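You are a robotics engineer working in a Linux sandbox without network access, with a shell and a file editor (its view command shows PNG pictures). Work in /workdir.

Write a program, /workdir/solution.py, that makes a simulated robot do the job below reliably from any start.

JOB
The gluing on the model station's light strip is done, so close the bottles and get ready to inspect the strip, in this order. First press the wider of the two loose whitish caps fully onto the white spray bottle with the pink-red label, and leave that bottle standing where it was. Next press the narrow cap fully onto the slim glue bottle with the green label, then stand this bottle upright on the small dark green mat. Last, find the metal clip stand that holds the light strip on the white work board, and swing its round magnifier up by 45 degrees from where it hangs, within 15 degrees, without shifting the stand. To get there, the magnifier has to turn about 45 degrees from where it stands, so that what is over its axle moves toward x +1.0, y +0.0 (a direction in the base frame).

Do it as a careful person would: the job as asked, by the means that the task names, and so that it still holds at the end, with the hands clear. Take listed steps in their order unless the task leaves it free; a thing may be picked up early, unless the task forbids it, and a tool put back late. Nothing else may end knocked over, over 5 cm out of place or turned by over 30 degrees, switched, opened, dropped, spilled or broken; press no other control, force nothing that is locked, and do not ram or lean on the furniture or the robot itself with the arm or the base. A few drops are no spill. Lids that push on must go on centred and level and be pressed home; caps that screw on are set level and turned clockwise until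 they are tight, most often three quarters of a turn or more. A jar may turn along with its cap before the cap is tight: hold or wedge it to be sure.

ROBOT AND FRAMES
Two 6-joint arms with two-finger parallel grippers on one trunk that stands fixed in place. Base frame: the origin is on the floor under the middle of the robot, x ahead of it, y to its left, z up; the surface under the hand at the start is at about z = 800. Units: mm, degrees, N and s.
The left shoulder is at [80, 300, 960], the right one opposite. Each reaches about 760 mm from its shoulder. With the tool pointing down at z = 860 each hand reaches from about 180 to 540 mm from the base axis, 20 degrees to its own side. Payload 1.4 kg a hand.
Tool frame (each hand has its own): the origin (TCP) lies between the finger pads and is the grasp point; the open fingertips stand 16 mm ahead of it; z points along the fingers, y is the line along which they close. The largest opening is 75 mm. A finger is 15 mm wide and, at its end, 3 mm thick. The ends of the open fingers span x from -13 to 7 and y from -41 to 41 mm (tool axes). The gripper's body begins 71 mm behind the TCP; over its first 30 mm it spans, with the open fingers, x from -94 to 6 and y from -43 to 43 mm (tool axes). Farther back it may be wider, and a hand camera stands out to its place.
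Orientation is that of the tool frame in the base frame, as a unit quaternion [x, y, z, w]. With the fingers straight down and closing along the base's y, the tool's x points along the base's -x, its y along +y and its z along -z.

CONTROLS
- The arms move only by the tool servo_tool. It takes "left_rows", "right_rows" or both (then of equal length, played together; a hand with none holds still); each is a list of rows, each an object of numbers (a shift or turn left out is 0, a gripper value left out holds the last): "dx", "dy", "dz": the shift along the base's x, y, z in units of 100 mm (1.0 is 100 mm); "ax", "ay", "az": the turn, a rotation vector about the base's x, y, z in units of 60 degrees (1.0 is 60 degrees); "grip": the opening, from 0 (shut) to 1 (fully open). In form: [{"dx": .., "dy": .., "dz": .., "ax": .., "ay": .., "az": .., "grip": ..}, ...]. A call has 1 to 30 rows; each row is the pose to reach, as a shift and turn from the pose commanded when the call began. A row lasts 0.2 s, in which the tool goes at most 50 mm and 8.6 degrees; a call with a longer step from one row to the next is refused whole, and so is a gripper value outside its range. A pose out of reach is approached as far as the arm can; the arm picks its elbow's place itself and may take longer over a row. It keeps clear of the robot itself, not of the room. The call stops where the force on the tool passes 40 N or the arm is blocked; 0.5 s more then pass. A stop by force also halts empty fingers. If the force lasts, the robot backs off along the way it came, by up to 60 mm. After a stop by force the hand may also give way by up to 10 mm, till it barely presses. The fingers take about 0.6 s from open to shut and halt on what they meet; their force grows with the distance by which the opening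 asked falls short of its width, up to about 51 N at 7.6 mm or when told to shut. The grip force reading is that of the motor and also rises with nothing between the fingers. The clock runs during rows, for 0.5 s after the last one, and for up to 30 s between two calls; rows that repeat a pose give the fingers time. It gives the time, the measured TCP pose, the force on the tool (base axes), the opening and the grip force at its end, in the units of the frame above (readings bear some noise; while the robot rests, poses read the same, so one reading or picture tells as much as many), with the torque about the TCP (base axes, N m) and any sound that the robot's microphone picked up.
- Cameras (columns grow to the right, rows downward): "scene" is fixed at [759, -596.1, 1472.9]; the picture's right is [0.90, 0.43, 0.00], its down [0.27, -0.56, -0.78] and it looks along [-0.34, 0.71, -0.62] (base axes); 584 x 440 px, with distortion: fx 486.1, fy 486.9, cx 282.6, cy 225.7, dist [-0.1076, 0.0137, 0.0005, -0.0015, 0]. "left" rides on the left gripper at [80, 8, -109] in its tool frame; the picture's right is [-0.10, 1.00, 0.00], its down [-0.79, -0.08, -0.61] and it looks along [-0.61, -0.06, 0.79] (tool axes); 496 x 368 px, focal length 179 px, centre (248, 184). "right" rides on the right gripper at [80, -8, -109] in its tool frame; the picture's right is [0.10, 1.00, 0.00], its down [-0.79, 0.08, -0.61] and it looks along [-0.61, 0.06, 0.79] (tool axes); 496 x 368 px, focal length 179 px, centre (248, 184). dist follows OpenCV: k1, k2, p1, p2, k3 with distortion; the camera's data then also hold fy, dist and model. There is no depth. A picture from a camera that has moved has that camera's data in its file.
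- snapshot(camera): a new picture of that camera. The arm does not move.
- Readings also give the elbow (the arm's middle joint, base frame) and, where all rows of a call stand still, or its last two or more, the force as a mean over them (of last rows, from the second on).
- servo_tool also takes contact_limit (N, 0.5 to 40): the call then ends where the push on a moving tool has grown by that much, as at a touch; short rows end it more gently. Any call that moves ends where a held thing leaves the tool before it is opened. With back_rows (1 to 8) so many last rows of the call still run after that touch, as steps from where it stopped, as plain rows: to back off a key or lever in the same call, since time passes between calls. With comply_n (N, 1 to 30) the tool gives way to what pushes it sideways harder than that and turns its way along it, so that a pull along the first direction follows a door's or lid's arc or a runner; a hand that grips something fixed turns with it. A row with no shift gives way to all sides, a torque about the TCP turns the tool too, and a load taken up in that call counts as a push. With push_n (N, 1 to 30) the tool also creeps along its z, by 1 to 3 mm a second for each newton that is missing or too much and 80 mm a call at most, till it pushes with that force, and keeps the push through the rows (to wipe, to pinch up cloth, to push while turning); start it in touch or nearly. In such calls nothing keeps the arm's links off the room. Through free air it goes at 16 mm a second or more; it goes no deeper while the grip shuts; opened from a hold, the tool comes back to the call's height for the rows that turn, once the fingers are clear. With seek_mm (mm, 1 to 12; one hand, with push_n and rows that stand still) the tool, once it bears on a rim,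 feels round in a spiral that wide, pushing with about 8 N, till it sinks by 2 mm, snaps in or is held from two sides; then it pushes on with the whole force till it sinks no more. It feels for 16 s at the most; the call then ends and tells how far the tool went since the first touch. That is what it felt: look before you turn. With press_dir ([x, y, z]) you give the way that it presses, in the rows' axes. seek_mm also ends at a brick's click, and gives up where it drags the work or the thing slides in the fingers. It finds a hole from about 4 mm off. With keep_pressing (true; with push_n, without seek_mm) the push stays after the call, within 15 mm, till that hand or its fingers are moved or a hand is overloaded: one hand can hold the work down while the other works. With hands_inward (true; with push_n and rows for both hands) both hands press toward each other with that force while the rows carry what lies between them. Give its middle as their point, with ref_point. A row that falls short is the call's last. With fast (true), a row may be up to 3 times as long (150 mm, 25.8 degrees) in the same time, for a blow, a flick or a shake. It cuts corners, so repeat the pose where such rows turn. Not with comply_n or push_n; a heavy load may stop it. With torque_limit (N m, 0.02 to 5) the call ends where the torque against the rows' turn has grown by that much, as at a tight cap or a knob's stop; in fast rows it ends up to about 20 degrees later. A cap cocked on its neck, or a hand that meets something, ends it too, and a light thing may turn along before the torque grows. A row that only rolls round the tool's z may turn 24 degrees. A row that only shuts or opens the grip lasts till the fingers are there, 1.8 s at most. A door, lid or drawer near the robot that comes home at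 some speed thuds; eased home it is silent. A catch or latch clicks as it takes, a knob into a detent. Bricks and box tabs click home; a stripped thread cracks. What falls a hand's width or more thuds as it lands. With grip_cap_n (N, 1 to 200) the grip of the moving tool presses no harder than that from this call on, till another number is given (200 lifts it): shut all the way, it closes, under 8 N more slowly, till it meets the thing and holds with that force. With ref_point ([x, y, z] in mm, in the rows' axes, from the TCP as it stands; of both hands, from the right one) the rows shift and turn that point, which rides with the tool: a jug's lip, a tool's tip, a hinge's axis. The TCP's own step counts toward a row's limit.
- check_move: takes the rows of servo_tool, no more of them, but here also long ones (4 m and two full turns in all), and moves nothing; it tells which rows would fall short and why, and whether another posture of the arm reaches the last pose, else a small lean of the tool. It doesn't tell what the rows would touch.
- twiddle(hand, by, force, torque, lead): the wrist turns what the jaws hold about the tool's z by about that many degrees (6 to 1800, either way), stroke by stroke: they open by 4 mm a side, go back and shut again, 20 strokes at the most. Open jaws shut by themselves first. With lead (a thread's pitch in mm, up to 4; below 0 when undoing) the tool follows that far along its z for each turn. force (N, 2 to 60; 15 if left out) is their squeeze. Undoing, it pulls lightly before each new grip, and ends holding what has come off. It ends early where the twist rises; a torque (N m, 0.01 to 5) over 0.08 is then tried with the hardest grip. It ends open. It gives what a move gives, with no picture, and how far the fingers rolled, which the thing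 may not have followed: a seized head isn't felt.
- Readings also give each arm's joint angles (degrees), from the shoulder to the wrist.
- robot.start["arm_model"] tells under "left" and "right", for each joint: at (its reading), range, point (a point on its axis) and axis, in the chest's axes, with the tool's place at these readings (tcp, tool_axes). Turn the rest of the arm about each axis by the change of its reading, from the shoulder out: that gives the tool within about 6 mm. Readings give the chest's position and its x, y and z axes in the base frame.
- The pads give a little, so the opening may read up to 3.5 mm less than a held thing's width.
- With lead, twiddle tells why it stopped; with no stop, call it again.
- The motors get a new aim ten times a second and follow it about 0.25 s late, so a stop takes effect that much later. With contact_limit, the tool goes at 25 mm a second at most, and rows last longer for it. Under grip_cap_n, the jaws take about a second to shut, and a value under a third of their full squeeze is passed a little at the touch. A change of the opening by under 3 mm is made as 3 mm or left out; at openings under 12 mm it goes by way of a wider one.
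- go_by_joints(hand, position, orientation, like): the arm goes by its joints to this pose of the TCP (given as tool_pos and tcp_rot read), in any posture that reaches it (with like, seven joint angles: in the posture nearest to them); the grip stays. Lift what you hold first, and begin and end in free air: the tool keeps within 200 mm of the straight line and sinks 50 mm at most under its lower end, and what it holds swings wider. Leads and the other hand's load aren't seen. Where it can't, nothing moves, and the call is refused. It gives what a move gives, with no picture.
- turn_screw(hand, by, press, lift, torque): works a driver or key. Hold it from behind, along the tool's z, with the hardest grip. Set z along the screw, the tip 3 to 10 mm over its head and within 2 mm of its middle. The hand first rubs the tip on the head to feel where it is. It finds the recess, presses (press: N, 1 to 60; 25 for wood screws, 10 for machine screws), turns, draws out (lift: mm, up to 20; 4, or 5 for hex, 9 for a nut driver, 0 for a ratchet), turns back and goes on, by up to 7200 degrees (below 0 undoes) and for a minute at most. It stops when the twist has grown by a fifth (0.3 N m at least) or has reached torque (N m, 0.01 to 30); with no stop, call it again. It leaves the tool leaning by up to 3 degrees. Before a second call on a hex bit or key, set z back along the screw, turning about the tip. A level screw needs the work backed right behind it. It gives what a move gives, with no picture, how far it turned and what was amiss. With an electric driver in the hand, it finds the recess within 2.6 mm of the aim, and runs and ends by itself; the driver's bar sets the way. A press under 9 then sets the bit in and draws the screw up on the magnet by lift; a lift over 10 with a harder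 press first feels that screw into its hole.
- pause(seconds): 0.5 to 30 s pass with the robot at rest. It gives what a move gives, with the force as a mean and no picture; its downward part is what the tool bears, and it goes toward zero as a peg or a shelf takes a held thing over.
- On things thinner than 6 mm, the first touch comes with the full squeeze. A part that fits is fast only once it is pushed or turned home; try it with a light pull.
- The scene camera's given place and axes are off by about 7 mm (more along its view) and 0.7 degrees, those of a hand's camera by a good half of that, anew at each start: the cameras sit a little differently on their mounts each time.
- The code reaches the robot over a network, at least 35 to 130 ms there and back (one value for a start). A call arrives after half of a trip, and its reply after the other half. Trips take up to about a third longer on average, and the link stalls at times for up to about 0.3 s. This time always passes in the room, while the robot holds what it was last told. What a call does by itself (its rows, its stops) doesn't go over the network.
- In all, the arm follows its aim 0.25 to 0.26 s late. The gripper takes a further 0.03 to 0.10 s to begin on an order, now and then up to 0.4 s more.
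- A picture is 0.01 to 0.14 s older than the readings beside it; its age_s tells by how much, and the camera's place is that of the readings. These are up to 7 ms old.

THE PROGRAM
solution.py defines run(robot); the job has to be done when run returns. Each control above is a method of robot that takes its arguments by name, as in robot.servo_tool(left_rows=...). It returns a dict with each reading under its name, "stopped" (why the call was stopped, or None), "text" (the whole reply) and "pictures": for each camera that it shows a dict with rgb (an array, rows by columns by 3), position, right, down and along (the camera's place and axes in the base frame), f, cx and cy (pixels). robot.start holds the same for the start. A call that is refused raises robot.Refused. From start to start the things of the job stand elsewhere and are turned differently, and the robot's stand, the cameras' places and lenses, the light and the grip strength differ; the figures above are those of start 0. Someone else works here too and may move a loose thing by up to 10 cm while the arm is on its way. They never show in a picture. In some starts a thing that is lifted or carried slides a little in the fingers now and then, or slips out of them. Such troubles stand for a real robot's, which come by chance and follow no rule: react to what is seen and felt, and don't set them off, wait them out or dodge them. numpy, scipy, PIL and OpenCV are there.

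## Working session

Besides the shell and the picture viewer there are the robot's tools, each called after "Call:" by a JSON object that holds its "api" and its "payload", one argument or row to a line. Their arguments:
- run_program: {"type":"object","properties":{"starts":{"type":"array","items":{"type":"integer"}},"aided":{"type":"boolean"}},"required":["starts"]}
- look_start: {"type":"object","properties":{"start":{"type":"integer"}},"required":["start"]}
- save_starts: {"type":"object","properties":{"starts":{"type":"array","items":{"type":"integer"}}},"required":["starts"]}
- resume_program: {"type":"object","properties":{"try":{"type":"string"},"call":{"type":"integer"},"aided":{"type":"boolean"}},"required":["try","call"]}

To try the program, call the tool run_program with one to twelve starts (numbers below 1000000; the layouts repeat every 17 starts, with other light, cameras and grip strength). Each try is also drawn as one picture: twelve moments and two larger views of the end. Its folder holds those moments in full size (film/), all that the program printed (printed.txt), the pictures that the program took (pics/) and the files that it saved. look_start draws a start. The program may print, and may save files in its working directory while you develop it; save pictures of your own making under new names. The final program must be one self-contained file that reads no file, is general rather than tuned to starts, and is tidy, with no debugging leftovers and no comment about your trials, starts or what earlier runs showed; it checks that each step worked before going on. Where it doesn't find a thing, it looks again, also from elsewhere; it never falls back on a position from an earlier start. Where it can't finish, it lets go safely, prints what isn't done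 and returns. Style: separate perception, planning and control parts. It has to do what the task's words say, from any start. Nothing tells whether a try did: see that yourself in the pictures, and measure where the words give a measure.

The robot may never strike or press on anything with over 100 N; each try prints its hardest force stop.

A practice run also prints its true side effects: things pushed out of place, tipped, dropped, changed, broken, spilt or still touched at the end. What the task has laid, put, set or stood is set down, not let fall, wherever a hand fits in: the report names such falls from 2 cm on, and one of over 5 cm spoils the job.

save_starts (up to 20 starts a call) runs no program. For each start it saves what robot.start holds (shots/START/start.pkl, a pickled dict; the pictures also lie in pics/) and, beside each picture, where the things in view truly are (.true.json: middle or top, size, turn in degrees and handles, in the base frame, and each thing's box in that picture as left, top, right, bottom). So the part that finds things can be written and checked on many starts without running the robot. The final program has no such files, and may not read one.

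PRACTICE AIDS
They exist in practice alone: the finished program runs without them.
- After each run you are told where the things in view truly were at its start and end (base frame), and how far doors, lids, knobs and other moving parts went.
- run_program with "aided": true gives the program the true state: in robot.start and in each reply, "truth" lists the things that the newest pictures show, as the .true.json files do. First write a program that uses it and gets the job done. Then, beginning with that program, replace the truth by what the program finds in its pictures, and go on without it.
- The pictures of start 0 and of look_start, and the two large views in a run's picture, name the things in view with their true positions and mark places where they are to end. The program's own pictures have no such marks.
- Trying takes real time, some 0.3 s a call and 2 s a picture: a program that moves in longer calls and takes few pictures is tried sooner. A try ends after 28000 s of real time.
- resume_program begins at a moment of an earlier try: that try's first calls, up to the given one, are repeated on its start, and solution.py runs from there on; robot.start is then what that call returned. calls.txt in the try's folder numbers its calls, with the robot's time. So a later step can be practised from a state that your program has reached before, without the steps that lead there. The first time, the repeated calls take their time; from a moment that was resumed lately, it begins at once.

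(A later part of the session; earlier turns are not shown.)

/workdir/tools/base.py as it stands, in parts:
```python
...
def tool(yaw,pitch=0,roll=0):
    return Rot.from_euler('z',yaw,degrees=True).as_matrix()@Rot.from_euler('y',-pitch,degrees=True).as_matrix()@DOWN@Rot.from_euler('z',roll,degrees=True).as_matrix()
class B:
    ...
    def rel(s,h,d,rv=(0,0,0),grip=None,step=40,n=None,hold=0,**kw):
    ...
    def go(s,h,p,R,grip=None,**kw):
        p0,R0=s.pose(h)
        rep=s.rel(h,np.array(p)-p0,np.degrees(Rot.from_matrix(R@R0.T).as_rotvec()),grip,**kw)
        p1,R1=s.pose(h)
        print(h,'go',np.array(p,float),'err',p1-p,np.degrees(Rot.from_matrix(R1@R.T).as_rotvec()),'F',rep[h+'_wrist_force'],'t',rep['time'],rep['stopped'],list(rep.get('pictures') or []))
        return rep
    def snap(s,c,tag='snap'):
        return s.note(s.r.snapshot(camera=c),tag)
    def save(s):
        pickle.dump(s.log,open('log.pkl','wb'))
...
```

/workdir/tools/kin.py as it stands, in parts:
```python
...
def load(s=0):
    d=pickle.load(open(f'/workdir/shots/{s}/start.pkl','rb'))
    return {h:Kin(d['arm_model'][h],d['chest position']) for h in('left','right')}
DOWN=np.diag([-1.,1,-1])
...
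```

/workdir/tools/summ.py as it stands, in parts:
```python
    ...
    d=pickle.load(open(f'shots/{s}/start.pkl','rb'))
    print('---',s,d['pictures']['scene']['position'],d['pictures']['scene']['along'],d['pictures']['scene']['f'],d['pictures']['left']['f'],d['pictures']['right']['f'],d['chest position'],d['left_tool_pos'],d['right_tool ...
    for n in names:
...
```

View /workdir/view/a.png

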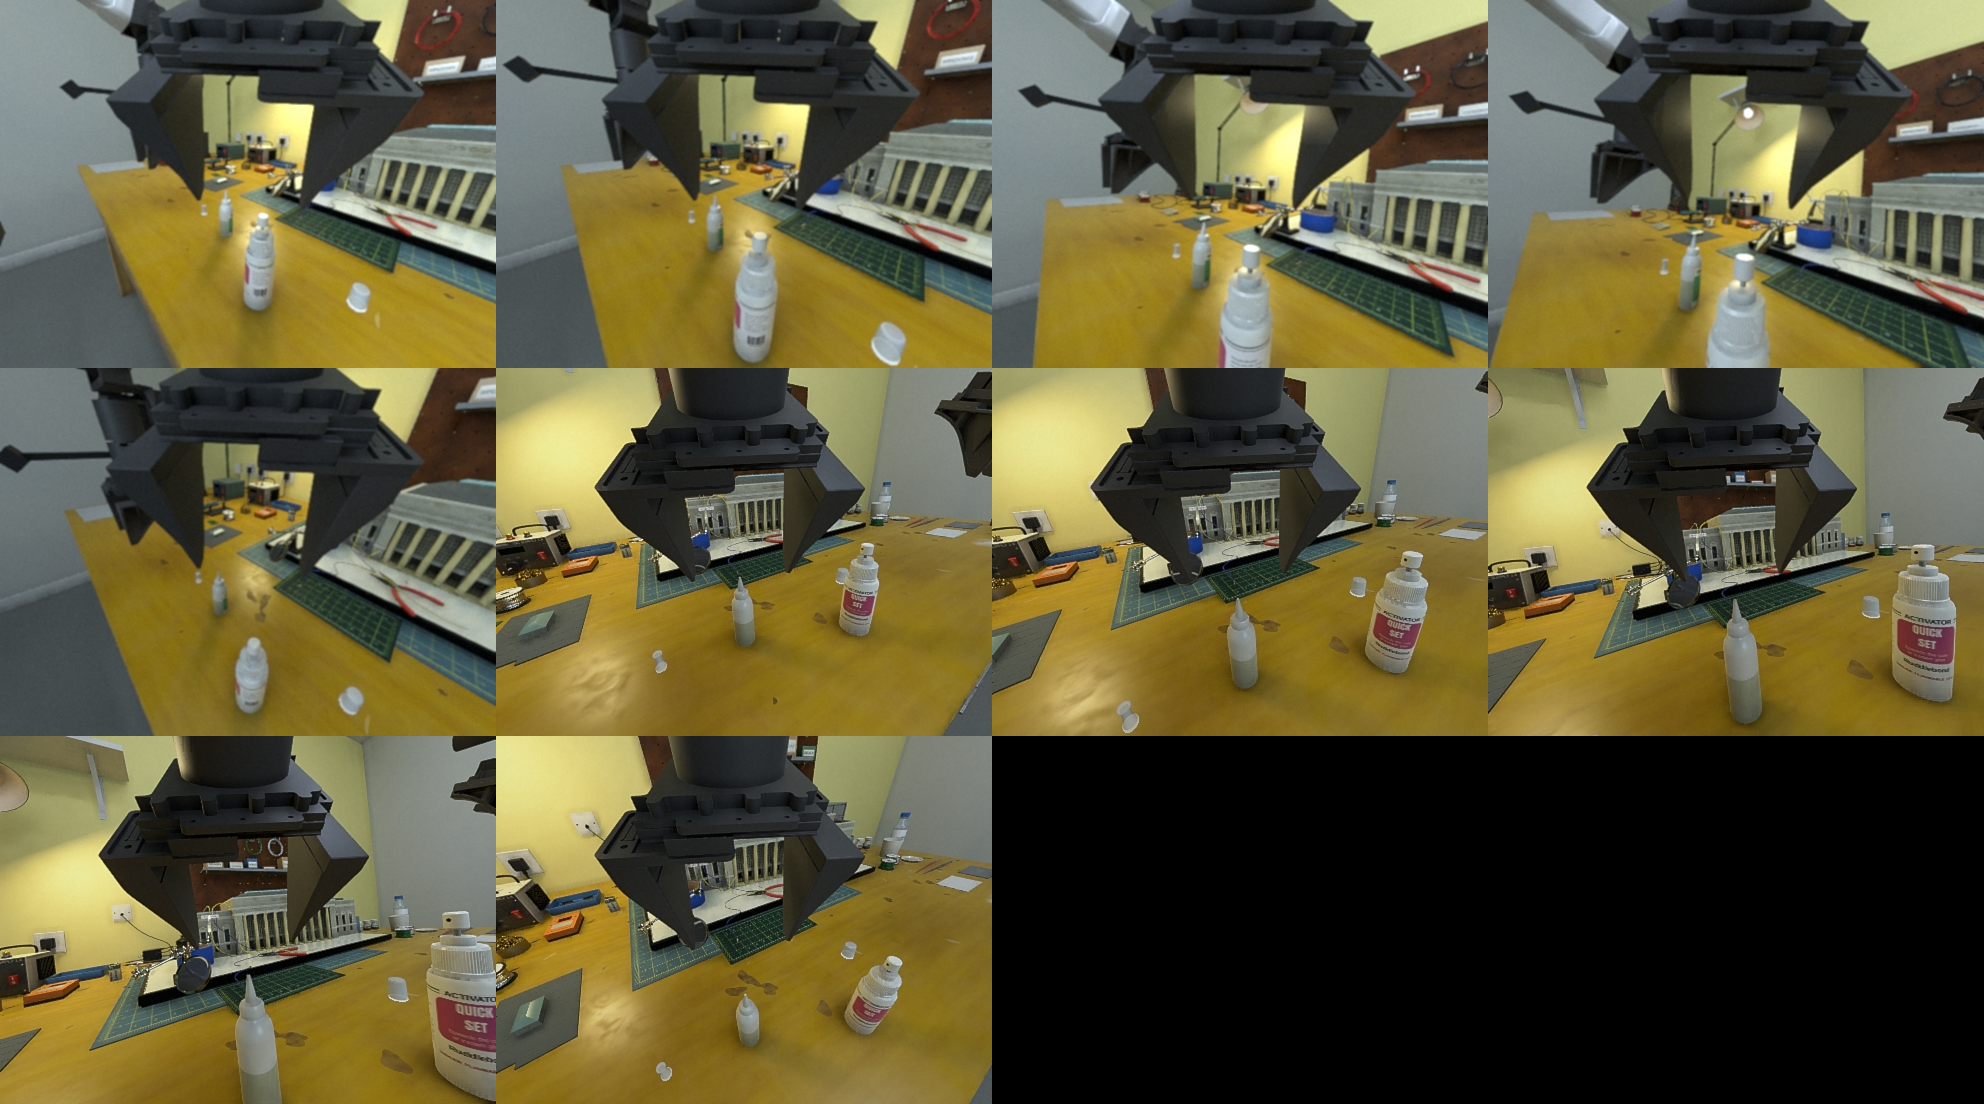

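View /workdir/runs/002_start0/film.png

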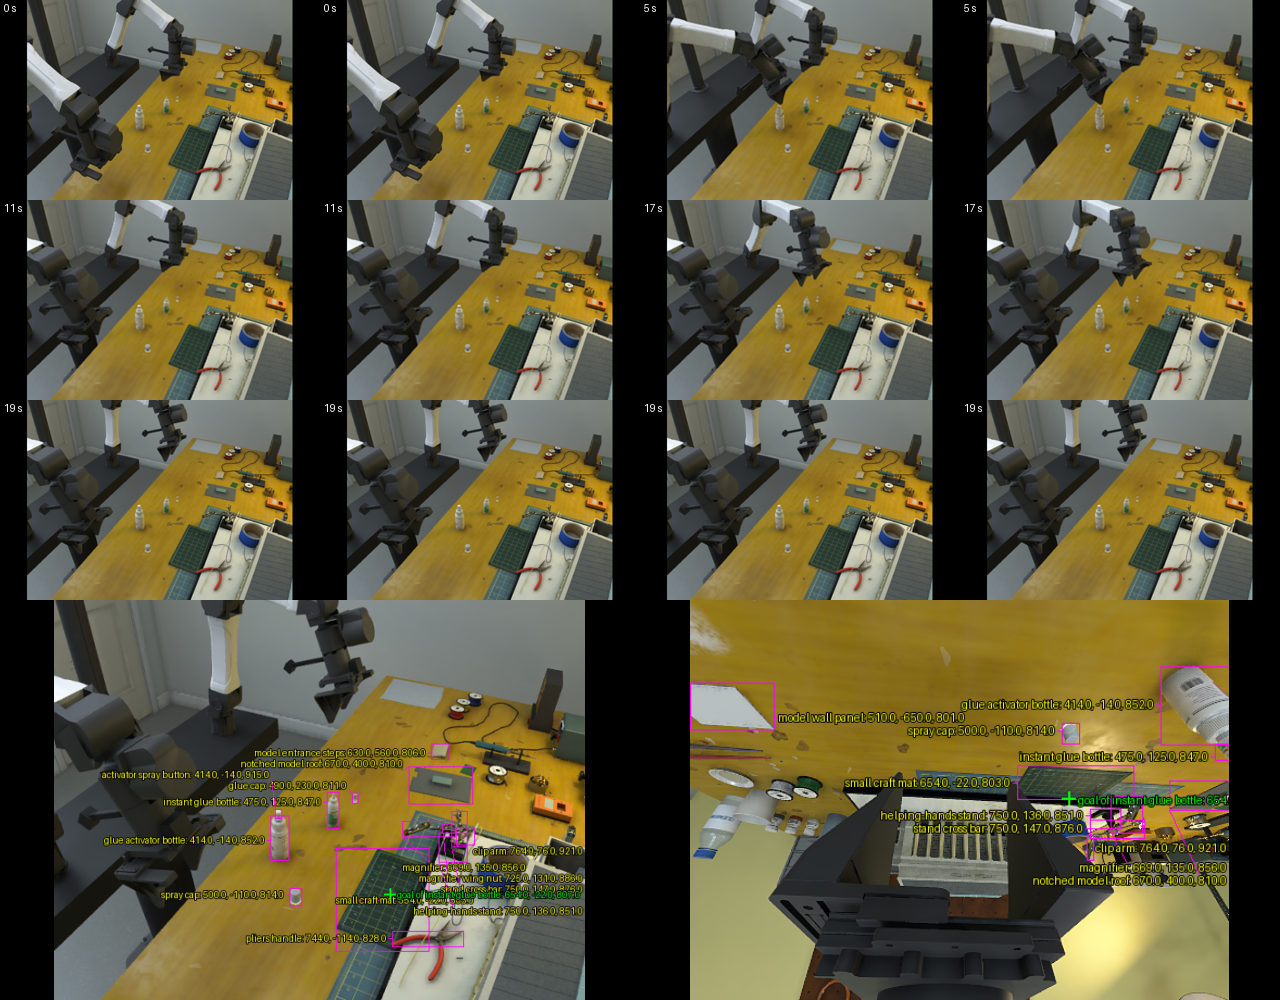

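```bash
cd /workdir && cat > tools/manh.py <<'E'
import numpy as np, cv2, pickle
from scipy.spatial.transform import Rotation as Rot
np.set_printoptions(precision=2,suppress=True,linewidth=200)
def camR(p): return Rot.from_matrix(np.array([p['right'],p['down'],p['along']],float).T).as_matrix()
def segs(p):
    g=cv2.cvtColor(p['rgb'],cv2.COLOR_RGB2GRAY)
    g=np.clip(255*(g/255.)**0.7,0,255).astype(np.uint8)
    L=cv2.createLineSegmentDetector(cv2.LSD_REFINE_STD,1.0,0.6,1.5).detect(cv2.GaussianBlur(g,(0,0),0.7))[0].reshape(-1,4)
    ln=np.hypot(L[:,0]-L[:,2],L[:,1]-L[:,3])
    return L[ln>12]
def fit(p,L=None):
    L=segs(p) if L is None else L
    c=np.array([p['cx'],p['cy']])-0.5
    a=np.c_[(L[:,:2]-c)/p['f'],np.ones(len(L))]; b=np.c_[(L[:,2:]-c)/p['f'],np.ones(len(L))]
    m=(a+b)/2; ln=np.hypot(L[:,0]-L[:,2],L[:,1]-L[:,3])
    R0=camR(p)
    def res(R):
        out=[]
        for k in range(3):
            l=np.cross(m,R[k])
            out.append(p['f']*(l*a).sum(1)/np.hypot(l[:,0],l[:,1]))
        return np.array(out)
    best=None
    g=np.arange(-7,7.1,1.0)
    cand=np.array(np.meshgrid(g,g,g)).reshape(3,-1).T
    sc=[]
    for rv in cand:
        r=np.abs(res(Rot.from_rotvec(np.radians(rv)).as_matrix()@R0)).min(0)
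        s=0.25+ln*0.5*np.radians(0.7)
        sc.append((np.sqrt(ln)*np.exp(-r**2/2/s**2)).sum())
    rv=np.radians(cand[np.argmax(sc)])
    R=Rot.from_rotvec(rv).as_matrix()@R0
    for it in range(15):
        r=res(R); k=np.abs(r).argmin(0); i=np.arange(len(L)); r0=r[k,i]
        J=np.array([(res(Rot.from_rotvec(1e-4*np.eye(3)[j]).as_matrix()@R)[k,i]-r0)/1e-4 for j in range(3)]).T
        s=0.2+(ln*0.5*np.radians(0.5) if it<5 else 0)
        w=1/(1+(r0/s)**2)**2
        H=J.T@(J*w[:,None]); d=-np.linalg.solve(H+1e-3*np.eye(3),J.T@(w*r0))
        R=Rot.from_rotvec(d).as_matrix()@R
    return R,np.degrees(Rot.from_matrix(R@R0.T).as_rotvec()),np.degrees(np.sqrt(np.diag(np.linalg.inv(H)))*0.2),(L,k,w)
if __name__=='__main__':
    import sys
    log=pickle.load(open(sys.argv[1],'rb'))
    last={}
    for tag,rep in log:
        last={**last,**rep}
        for c,p in (rep.get('pictures') or {}).items():
            if c=='scene': continue
            R,e,sd,_=fit(p)
            Rt=Rot.from_quat(last[c+'_tcp_rot']).as_matrix()
            print(tag,c,'err base',e,'tool',Rt.T@e,'sd',sd,'q',np.array(last[c+'_joint angles']))
E
python3 tools/manh.py runs/002_start0/log.pkl
```

```text
start right err base [ 0.66 -0.96 -0.41] tool [-0.67 -0.96  0.41] sd [0.13 0.14 0.11] q [-0.3 26.8  0.  93.4 60.6 90.5 -0.3]
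start left err base [ 0.52 -2.19 -1.46] tool [-0.54 -2.18  1.46] sd [0.13 0.14 0.2 ] q [ 0.3 26.7  0.  93.2 60.1 90.  -0.4]
snap left err base [ 0.51 -2.54 -1.04] tool [-0.56 -2.53  1.03] sd [0.12 0.04 0.13] q [ 0.4 24.8  0.  83.6 72.5 90.  -0.3]
right_60_40_30 right err base [ 2.69 -1.85  0.42] tool [-1.02 -3.13  0.08] sd [0.11 0.18 0.14] q [ 39.    8.9   0.  100.   41.   89.7   0.2]
right_0_30_30 right err base [ 2.53 -0.81  0.42] tool [-1.47 -2.23  0.36] sd [0.11 0.02 0.08] q [39.1 21.5  0.  87.1 41.2 89.9  0.2]
right_0_30_45 right err base [ 2.65 -2.72  0.93] tool [-0.91 -3.78 -0.39] sd [0.11 0.26 0.12] q [ 38.9  12.9   0.  105.5  16.6  90.2   0. ]
right_-20_25_50 right err base [ 2.21 -0.51  1.05] tool [-1.7  -1.78  0.41] sd [0.12 0.22 0.16] q [ 38.7  12.8   0.  109.    7.9  90.    0.1]
right_0_80_15 right err base [ 3.25 -2.62  0.17] tool [-0.85 -4.09  0.11] sd [0.14 0.11 0.08] q [38.9 42.7  0.  37.5 84.4 90.5 -0.7]
left_60_40_30 left err base [ 0.8  -1.99 -0.19] tool [-1.2  -1.53  0.93] sd [0.1  0.08 0.11] q [ 22.5   8.7   0.  107.1  33.8  89.7   0.1]
left_0_30_30 left err base [ 0.57 -2.25 -0.51] tool [-0.94 -1.85  1.16] sd [0.11 0.16 0.14] q [22.8 21.   0.  93.8 34.5 89.8  0. ]
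left_0_30_45 left err base [ 0.93 -2.22 -0.03] tool [-1.22 -1.69  1.21] sd [0.12 0.17 0.23] q [ 23.   14.2   0.  111.   10.7  90.3   0.1]
left_-20_25_50 left err base [ 1.05 -2.14 -0.05] tool [-1.12 -1.56  1.41] sd [0.11 0.16 0.18] q [ 22.9  14.2   0.  114.9   0.7  90.2  -0.2]
left_0_80_15 left err base [ 0.63 -2.35 -0.96] tool [-1.18 -1.92  1.32] sd [0.15 0.21 0.11] q [22.8 37.3  0.  54.4 72.3 90.2 -0.4]
```

```bash
cd /workdir && cat >> tools/base.py <<'E'
CAM={'left':np.array([80,8,-109.]),'right':np.array([80,-8,-109.])}
def camgo(b,h,c,yaw,pitch,roll=0,**kw):
    R=tool(yaw,pitch,roll)
    return b.go(h,np.array(c,float)-R@CAM[h],R,**kw)
def unit(y): return np.array([np.cos(np.radians(y)),np.sin(np.radians(y)),0])
E
cat > tools/e2.py <<'E'
def run(robot):
    b=B(robot); h='left'
    try:
        b.rel('left',[0,0,80]); b.rel('right',[0,0,80])
        sb=np.array(b.T['glue activator bottle']['centre']); gb=np.array(b.T['instant glue bottle']['centre'])
        gc=np.array(b.T['glue cap']['centre']); sc=np.array(b.T['spray cap']['centre'])
        def view(tag,c,yaw,dist,z,pitch,up=True):
            p=np.array([c[0],c[1],z])-unit(yaw)*dist
            if up: camgo(b,h,[p[0],p[1],1030],yaw,pitch)
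            camgo(b,h,p,yaw,pitch); b.snap(h,tag)
        view('gc1',gc,0,60,855,40); view('gc2',gc,0,45,850,40,False); b.rel(h,[0,0,150])
        view('gb1',gb,-5,75,885,45); view('gb2',gb,-5,50,890,45,False);view('gb3',gb,-5,45,930,35,False); b.rel(h,[0,0,100])
        view('sb1',sb,-55,90,915,45); view('sb2',sb,-55,55,920,45,False); view('sb3',sb,-55,50,955,35,False); b.rel(h,[0,0,100])
        view('sc1',sc,-30,55,880,25); b.rel(h,[0,0,150])
        mg=np.array([655,135,850])
        view('mg1',mg,0,150,960,30); view('mg2',mg,-40,130,950,35,False); b.rel(h,[0,0,60]); view('mg3',[690,135,0],-70,130,950,35); b.rel(h,[0,0,60])
        view('mg4',mg,-10,90,990,30);
        b.go('left',[400,300,1000],tool(0,20))
        b.go('right',[350,-50,1020],tool(0,0,0))
        camgo(b,h,[370,200,1060],-90,35); b.snap(h,'grip1')
        b.rel('right',[0,0,0],grip=0,hold=3); b.snap(h,'grip2'); b.snap('right','closed')
    finally:
        b.save()
E
cat tools/base.py tools/e2.py > solution.py
```

```text
(no output)
```

Call:
{"api": "run_program", "payload": {
  "starts": [0],
  "aided": true
}}

```text
start 0: the program ran to its end; ended at 41 s after 48 calls; force stops 0; side effects: none; picture: runs/003_start0/film.png
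truly, at the start (base frame, mm): glue activator bottle middle [414.0, -14.0, 852.0], turned -167.0 degrees; instant glue bottle middle [475.0, 125.0, 847.0], turned 54.0 degrees; small craft mat middle [654.0, -22.0, 803.0], turned -90.0 degrees; magnifier middle [669.0, 135.0, 856.0], turned to -0.2 degrees (shut -5.0, open 95.0); glue cap middle [490.0, 230.0, 811.0], turned -90.0 degrees; spray cap middle [500.0, -110.0, 814.0], turned -90.0 degrees; activator spray button middle [414.0, -14.0, 915.0], slid to -0.0 (shut 0.0, open 5.0); notched model roof middle [670.0, 400.0, 810.0], turned -84.0 degrees; spare-clamp wing nut middle [739.0, 219.0, 863.0], turned to -0.0 degrees (shut -180.0, open 90.0); model entrance steps middle [630.0, 560.0, 806.0], turned -86.0 degrees; magnifier wing nut middle [725.0, 131.0, 886.0], turned to 0.0 degrees (shut -180.0, open 90.0); model wall panel middle [510.0, -650.0, 801.0], turned -90.0 degrees; stand cross bar middle [750.0, 147.0, 876.0], turned to -0.0 degrees (shut -60.0, open 60.0); helping-hands stand middle [750.0, 136.0, 851.0], turned -91.0 degrees; green circuit board middle [725.0, 502.0, 801.0], turned -98.0 degrees; pliers handle middle [744.0, -114.0, 828.0], turned to 34.0 degrees (shut 0.0, open 50.0)
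truly, at the end (base frame, mm): glue activator bottle middle [414.0, -14.0, 852.0], turned -167.0 degrees; instant glue bottle middle [475.0, 125.0, 847.0], turned 54.0 degrees; small craft mat middle [654.0, -22.0, 803.0], turned -90.0 degrees; magnifier middle [669.0, 135.0, 856.0], turned to -0.2 degrees (shut -5.0, open 95.0); activator spray button middle [414.0, -14.0, 915.0], slid to -0.0 (shut 0.0, open 5.0); spray cap middle [500.0, -110.0, 814.0], turned -90.0 degrees; glue cap middle [490.0, 230.0, 811.0], turned -90.0 degrees; magnifier wing nut middle [725.0, 131.0, 886.0], turned to 0.0 degrees (shut -180.0, open 90.0); clip arm middle [764.0, 76.0, 921.0], turned to -0.0 degrees (shut -60.0, open 60.0); stand cross bar middle [750.0, 147.0, 876.0], turned to -0.0 degrees (shut -60.0, open 60.0); wired light strip middle [776.0, 68.0, 947.0], turned -97.0 degrees; pliers handle middle [744.0, -114.0, 828.0], turned to 34.0 degrees (shut 0.0, open 50.0); helping-hands stand middle [750.0, 136.0, 851.0], turned -91.0 degrees; yellow strip lead middle [765.0, -51.0, 881.0]; blue strip lead middle [754.0, 12.0, 846.0]
truly, parts that move: magnifier turns from -5 (shut) to 95 (open) degrees: -0.2 at the start, -0.2 to -0.2 on the way, -0.2 at the end; activator spray button slides from 0 (shut) to 5 (open) mm: -0 at the start, -0 to -0 on the way, -0 at the end; spare-clamp wing nut turns from -180 (shut) to 90 (open) degrees: -0 at the start, -0 to -0 on the way, -0 at the end; magnifier wing nut turns from -180 (shut) to 90 (open) degrees: 0 at the start, 0 to 0 on the way, 0 at the end; stand cross bar turns from -60 (shut) to 60 (open) degrees: -0 at the start, -0 to -0 on the way, -0 at the end; pliers handle turns from 0 (shut) to 50 (open) degrees: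 34 at the start, 34 to 34 on the way, 34 at the end; clip wing nut turns from -180 (shut) to 90 (open) degrees: 0 at the start, 0 to 0 on the way, 0 at the end; clip arm turns from -60 (shut) to 60 (open) degrees: -0 at the start, -0 to -0 on the way, -0 at the end
left go [561.3 222.  997.9] err [1.1 1.3 9.6] [-0.4 -1.2 -0.2] F [4.0, -0.3, 2.9] t 4.0 None []
left go [561.3 222.  822.9] err [2.8 0.3 3.1] [ 0.  -0.2  0.3] F [2.0, -0.1, 2.6] t 5.5 None []
left go [576.3 222.  817.9] err [-3.2 -0.2 -3.1] [0.1 0.5 0.4] F [-7.6, 2.0, 2.7] t 6.4 None []
left go [ 532.7  111.9 1009.5] err [-0.7 -1.5 -2.5] [ 0.4  0.1 -0.5] F [1.1, 0.0, -3.6] t 9.2 None []
left go [532.7 111.9 864.5] err [ 1.3 -2.5 16.9] [-0.4 -1.7 -0.2] F [0.6, -0.4, 3.0] t 10.6 None []
left go [557.6 109.7 869.5] err [-3.9  3.  -4.3] [-0.  -0.2  0.9] F [-8.5, 3.0, 1.4] t 11.5 None []
left go [557.  109.8 886.6] err [ 0.4 -0.8  1. ] [ 0.1  0.3 -0.5] F [-6.4, 2.3, -1.7] t 12.7 None []
left go [ 432.5  -54.3 1009.5] err [  2.1   1.5 -10. ] [1.1 1.1 0.6] F [2.0, -1.5, -1.1] t 15.9 None []
left go [432.5 -54.3 894.5] err [ 0.4 -1.5 17.9] [-1.3 -1.3  0.1] F [1.1, -0.2, 3.5] t 17.1 None []
left go [452.6 -83.  899.5] err [-3.6  2.7 -5.5] [ 0.4  0.3 -0.6] F [-7.4, 5.8, -1.2] t 18.0 None []
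left go [452.2 -82.5 911.6] err [ 1.2 -1.3  1.9] [-0.3  0.2 -0.1] F [-7.3, 7.5, -2.3] t 19.1 None []
left go [ 551.1 -148.7  965. ] err [-91.4  57.8  50.5] [ -7.2  -8.  -24. ] F [-2.8, 2.7, 0.3] t 21.1 None []
left go [ 551.1 -148.7  815. ] err [-87.5  56.3 165.7] [ -5.5  -5.3 -22. ] F [5.6, -4.6, 0.1] t 21.9 None []
left go [628.8 127.  975.6] err [ -78.9 -105.1   18.9] [ -1.5  -3.6 -24.3] F [-1.6, 1.0, 0.5] t 24.1 None []
left go [628.8 127.  905.6] err [-31.7 -34.5  26.1] [-0.2 -0.2 -8.8] F [-4.6, 1.8, 1.6] t 25.3 None []
left go [648.4 130.1 906.6] err [-19.4 -12.2  10.8] [ 0.9  1.2 12.6] F [-2.9, 1.1, 2.1] t 26.6 None []
left go [681.8 134.1 986.6] err [-53.7 -14.7 -65.7] [ 1.2  0.9 41.7] F [0.2, 0.0, 0.3] t 28.2 None []
left go [681.8 134.1 906.6] err [-55.2 -16.    8.7] [ 1.2  1.6 39.9] F [0.2, -0.4, -0.6] t 29.1 None []
left go [686.9 121.3 975.6] err [-59.3  -3.6 -51.9] [ -1.5  -3.7 -20.1] F [-2.8, 0.5, 0.6] t 30.7 None []
left go [686.9 121.3 935.6] err [-59.5  -3.4 -11.7] [ -1.5  -3.6 -20.1] F [-2.1, 0.4, 1.3] t 31.5 None []
left go [ 400.  300. 1000.] err [ 4.4 -0.2 -7.6] [-0.2  0.5 -0.3] F [1.2, 0.7, 0.7] t 33.8 None []
right go [ 350.  -50. 1020.] err [  9.4 -72.7 -10.5] [ 0.3 -0.6  0.1] F [-4.9, -3.2, -3.6] t 35.6 None []
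left go [ 362.    71.9 1016.6] err [-4.4  5.1  2.4] [ 0.4 -0.1  1.2] F [-2.1, 0.5, -1.3] t 38.6 None []
```

```bash
cd /workdir && cat > tools/show.py <<'E'
import sys,pickle,numpy as np
from PIL import Image, ImageDraw
def pics(run):
    out=[];last={}
    for tag,rep in pickle.load(open(f'/workdir/runs/{run}/log.pkl','rb')):
        last={**last,**rep}
        for c,p in (rep.get('pictures') or {}).items(): out.append((tag,c,p,last))
    return out
def sheet(items,out,cols=3,scale=1.0,crop=None,rot=True):
    ims=[]
    for tag,c,p,*_ in items:
        i=Image.fromarray(p['rgb'])
        if rot and c!='scene': i=i.rotate(180)
        if crop: i=i.crop(crop)
        i=i.resize((int(i.width*scale),int(i.height*scale)),Image.BICUBIC)
        ImageDraw.Draw(i).text((3,3),f'{tag} {c}',fill=(255,0,0)); ims.append(i)
    w=max(i.width for i in ims);h=max(i.height for i in ims)
    W=Image.new('RGB',(w*cols,h*((len(ims)+cols-1)//cols)))
    for k,i in enumerate(ims): W.paste(i,((k%cols)*w,(k//cols)*h))
    W.save(out)
E
python3 -c "
import sys; sys.path.insert(0,'tools')
from show import *
P=pics('003_start0')[3:]
sheet(P[:8],'view/a.png',4,2.0,(124,120,372,368))
sheet(P[9:],'view/b.png',4,1.0)
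"
```

```text
(no output)
```

View /workdir/view/a.png

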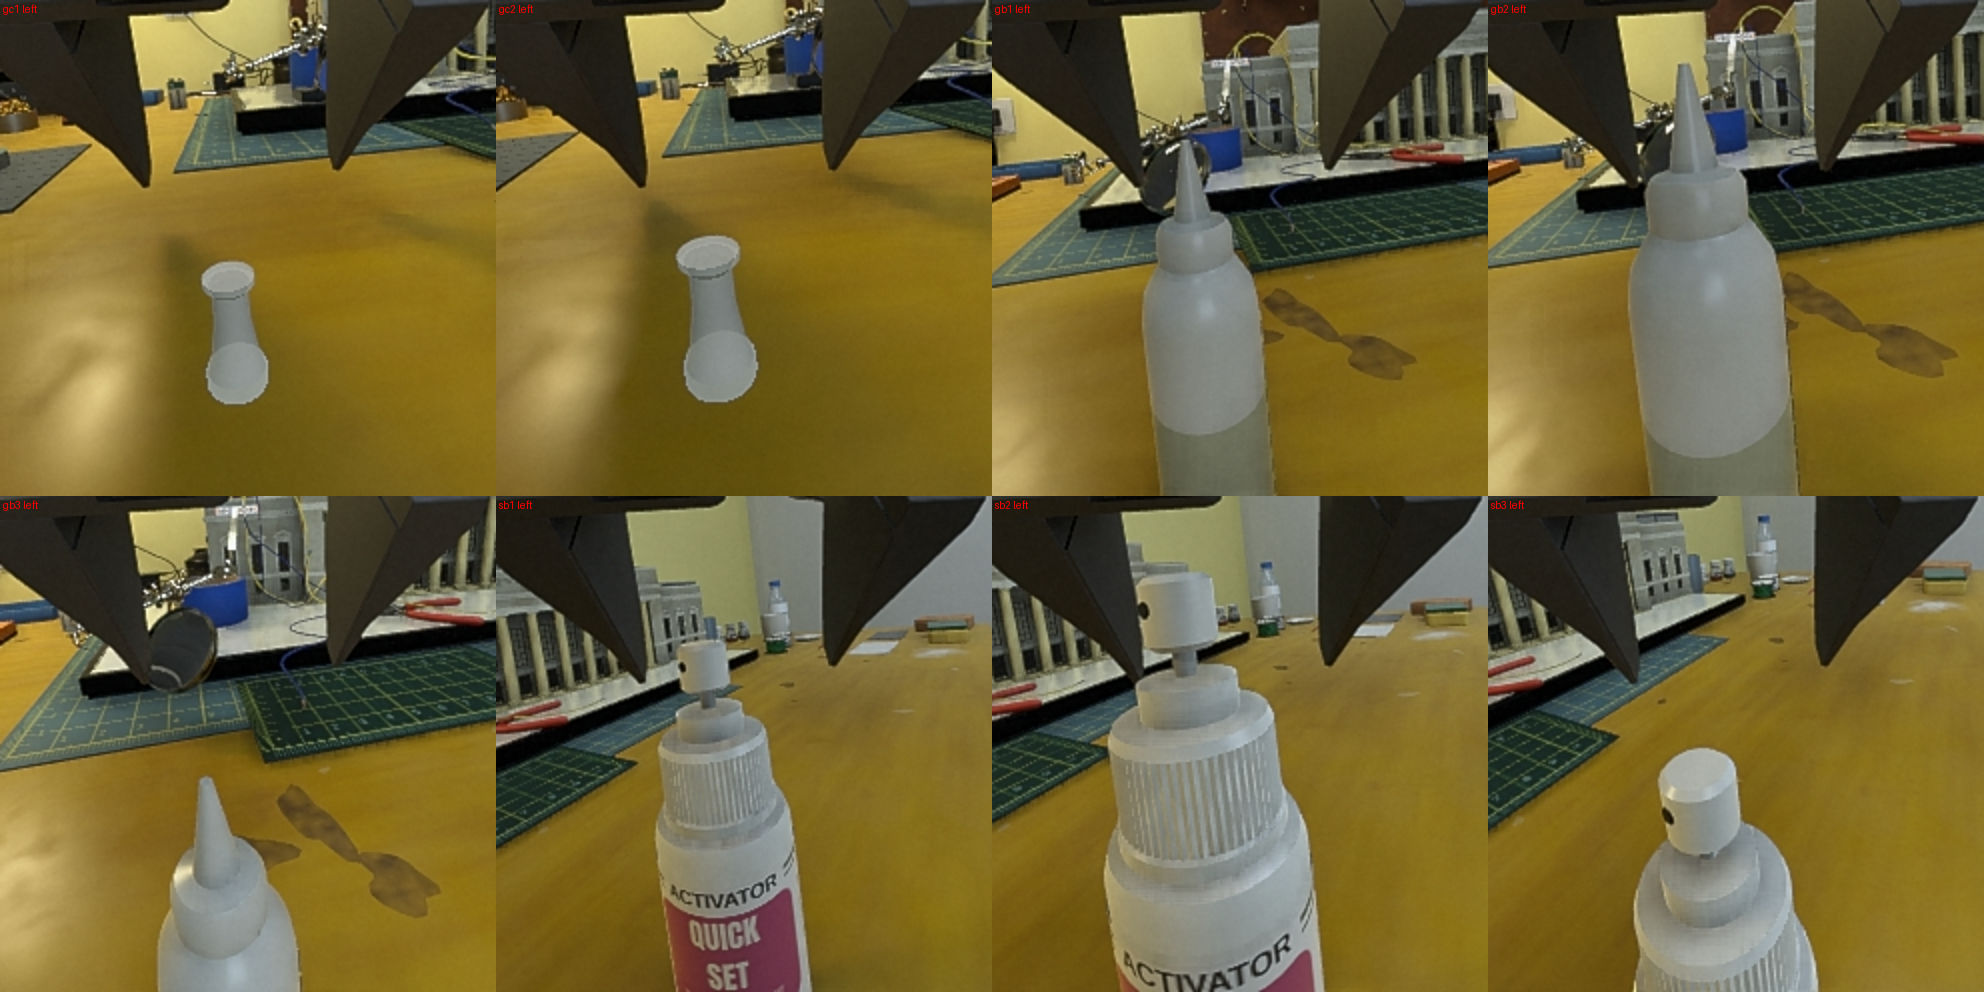

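View /workdir/view/b.png

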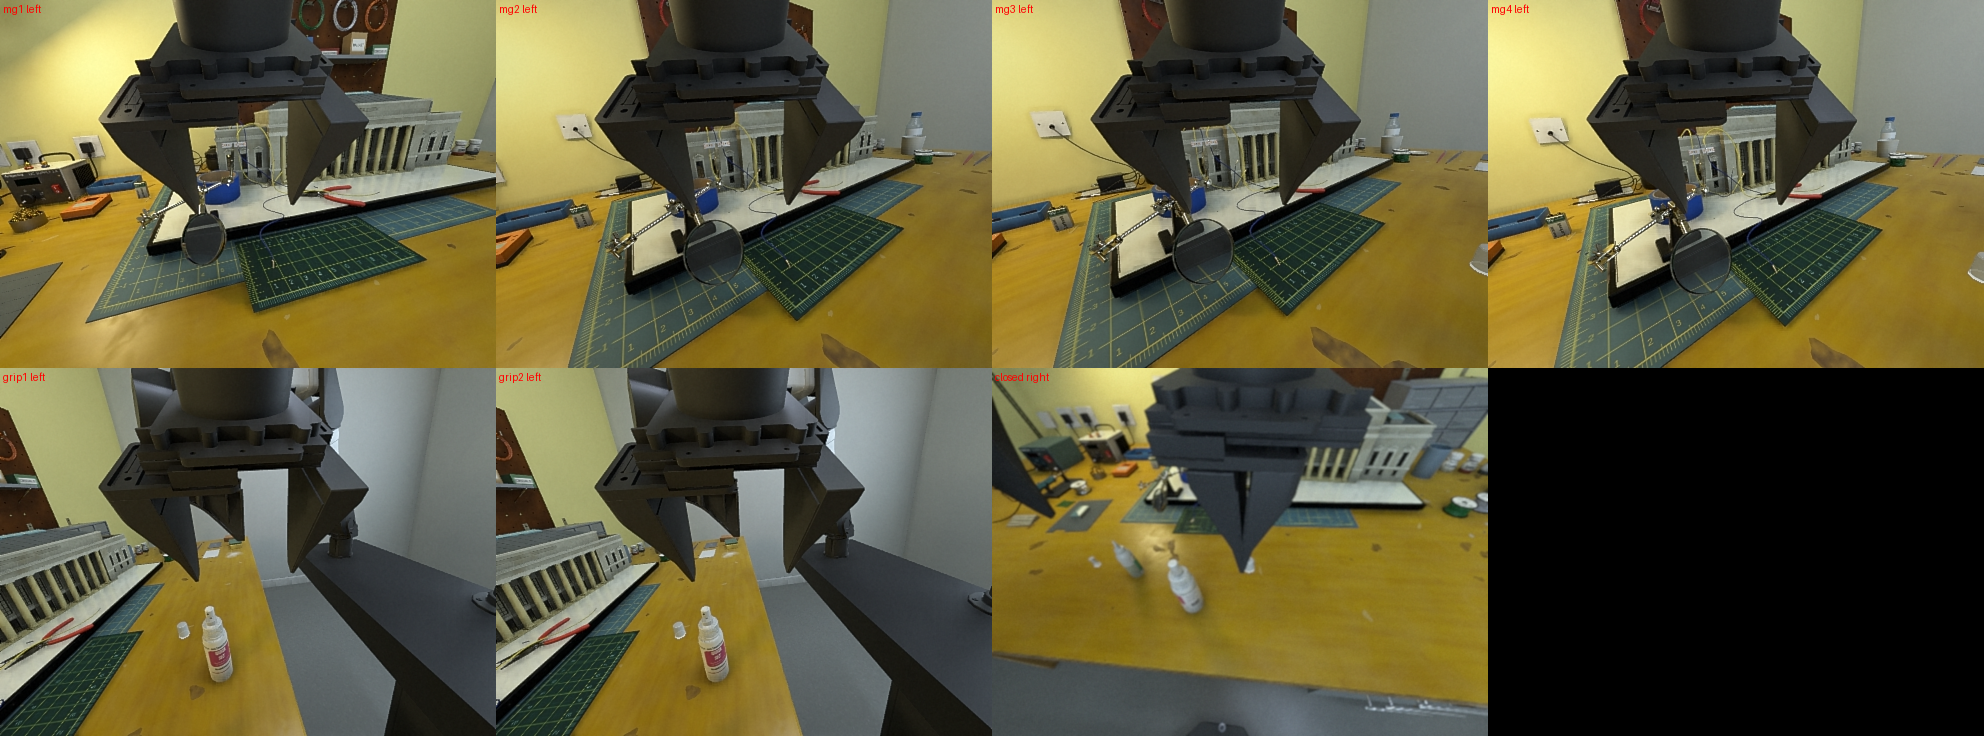

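```bash
cd /workdir && cat > tools/rect.py <<'E'
import sys; sys.path.insert(0,'/workdir/tools')
from show import *; from manh import *
def rect(p,R,c,base,zr,rr=25,sc=10):
    d=base-c; u=np.array([d[0],d[1],0]); u/=np.linalg.norm(u); s=np.cross(u,[0,0,1.])
    r=np.arange(-rr,rr,1/sc); z=np.arange(zr[1],zr[0],-1/sc)
    X=d+r[None,:,None]*s+z[:,None,None]*np.array([0,0,1.])
    Y=X@R
    m=(Y[...,:2]/Y[...,2:]*p['f']+[p['cx']-.5,p['cy']-.5]).astype(np.float32)
    im=cv2.remap(p['rgb'],m[...,0],m[...,1],cv2.INTER_CUBIC)
    im=np.clip(255*(im/255.)**0.8*1.1,0,255).astype(np.uint8)
    for zz in range(int(zr[0]),int(zr[1])):
        if zz%5==0:
            y=int((zr[1]-zz)*sc); cv2.line(im,(0,y),(25,y),(255,0,0),1); cv2.putText(im,str(zz),(26,y+4),0,0.4,(255,0,0))
    for a in range(-rr,rr):
        if a%5==0:
            x=int((a+rr)*sc); cv2.line(im,(x,0),(x,15),(255,0,0),1)
    return im
if __name__=='__main__':
    P={t:(p,l) for t,c,p,l in pics('003_start0')}
    ims=[]
    for t,base,zr in(('gb1',[475,125,800],(25,105)),('gb2',[475,125,800],(25,105)),('sb1',[414,-14,800],(50,130)),('sb2',[414,-14,800],(50,130))):
        p,l=P[t]; R,e,sd,_=fit(p); 
        tcp=np.array(l['left_tool_pos']); 
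        print(t,e,sd,p['position'],tcp)
        ims.append(rect(p,R,np.array(p['position']),np.array(base,float),zr))
    Image.fromarray(np.hstack(ims)).save('view/a.png')
E
python3 tools/rect.py
```

```text
gb1 [ 1.35 -1.59  0.54] [0.08 0.16 0.18] [401.2 129.8 898.5] [534.  109.4 881.4]
gb2 [ 1.11 -1.91 -0.03] [0.07 0.17 0.1 ] [421.  130.3 885.6] [553.7 112.7 865.2]
sb1 [ 0.32 -2.78 -0.1 ] [0.09 0.15 0.13] [362.   58.4 929.1] [432.9 -55.8 912.4]
sb2 [ 0.5  -2.3  -0.19] [0.1  0.17 0.13] [381.1  33.4 916.8] [449.  -80.3 894. ]
```

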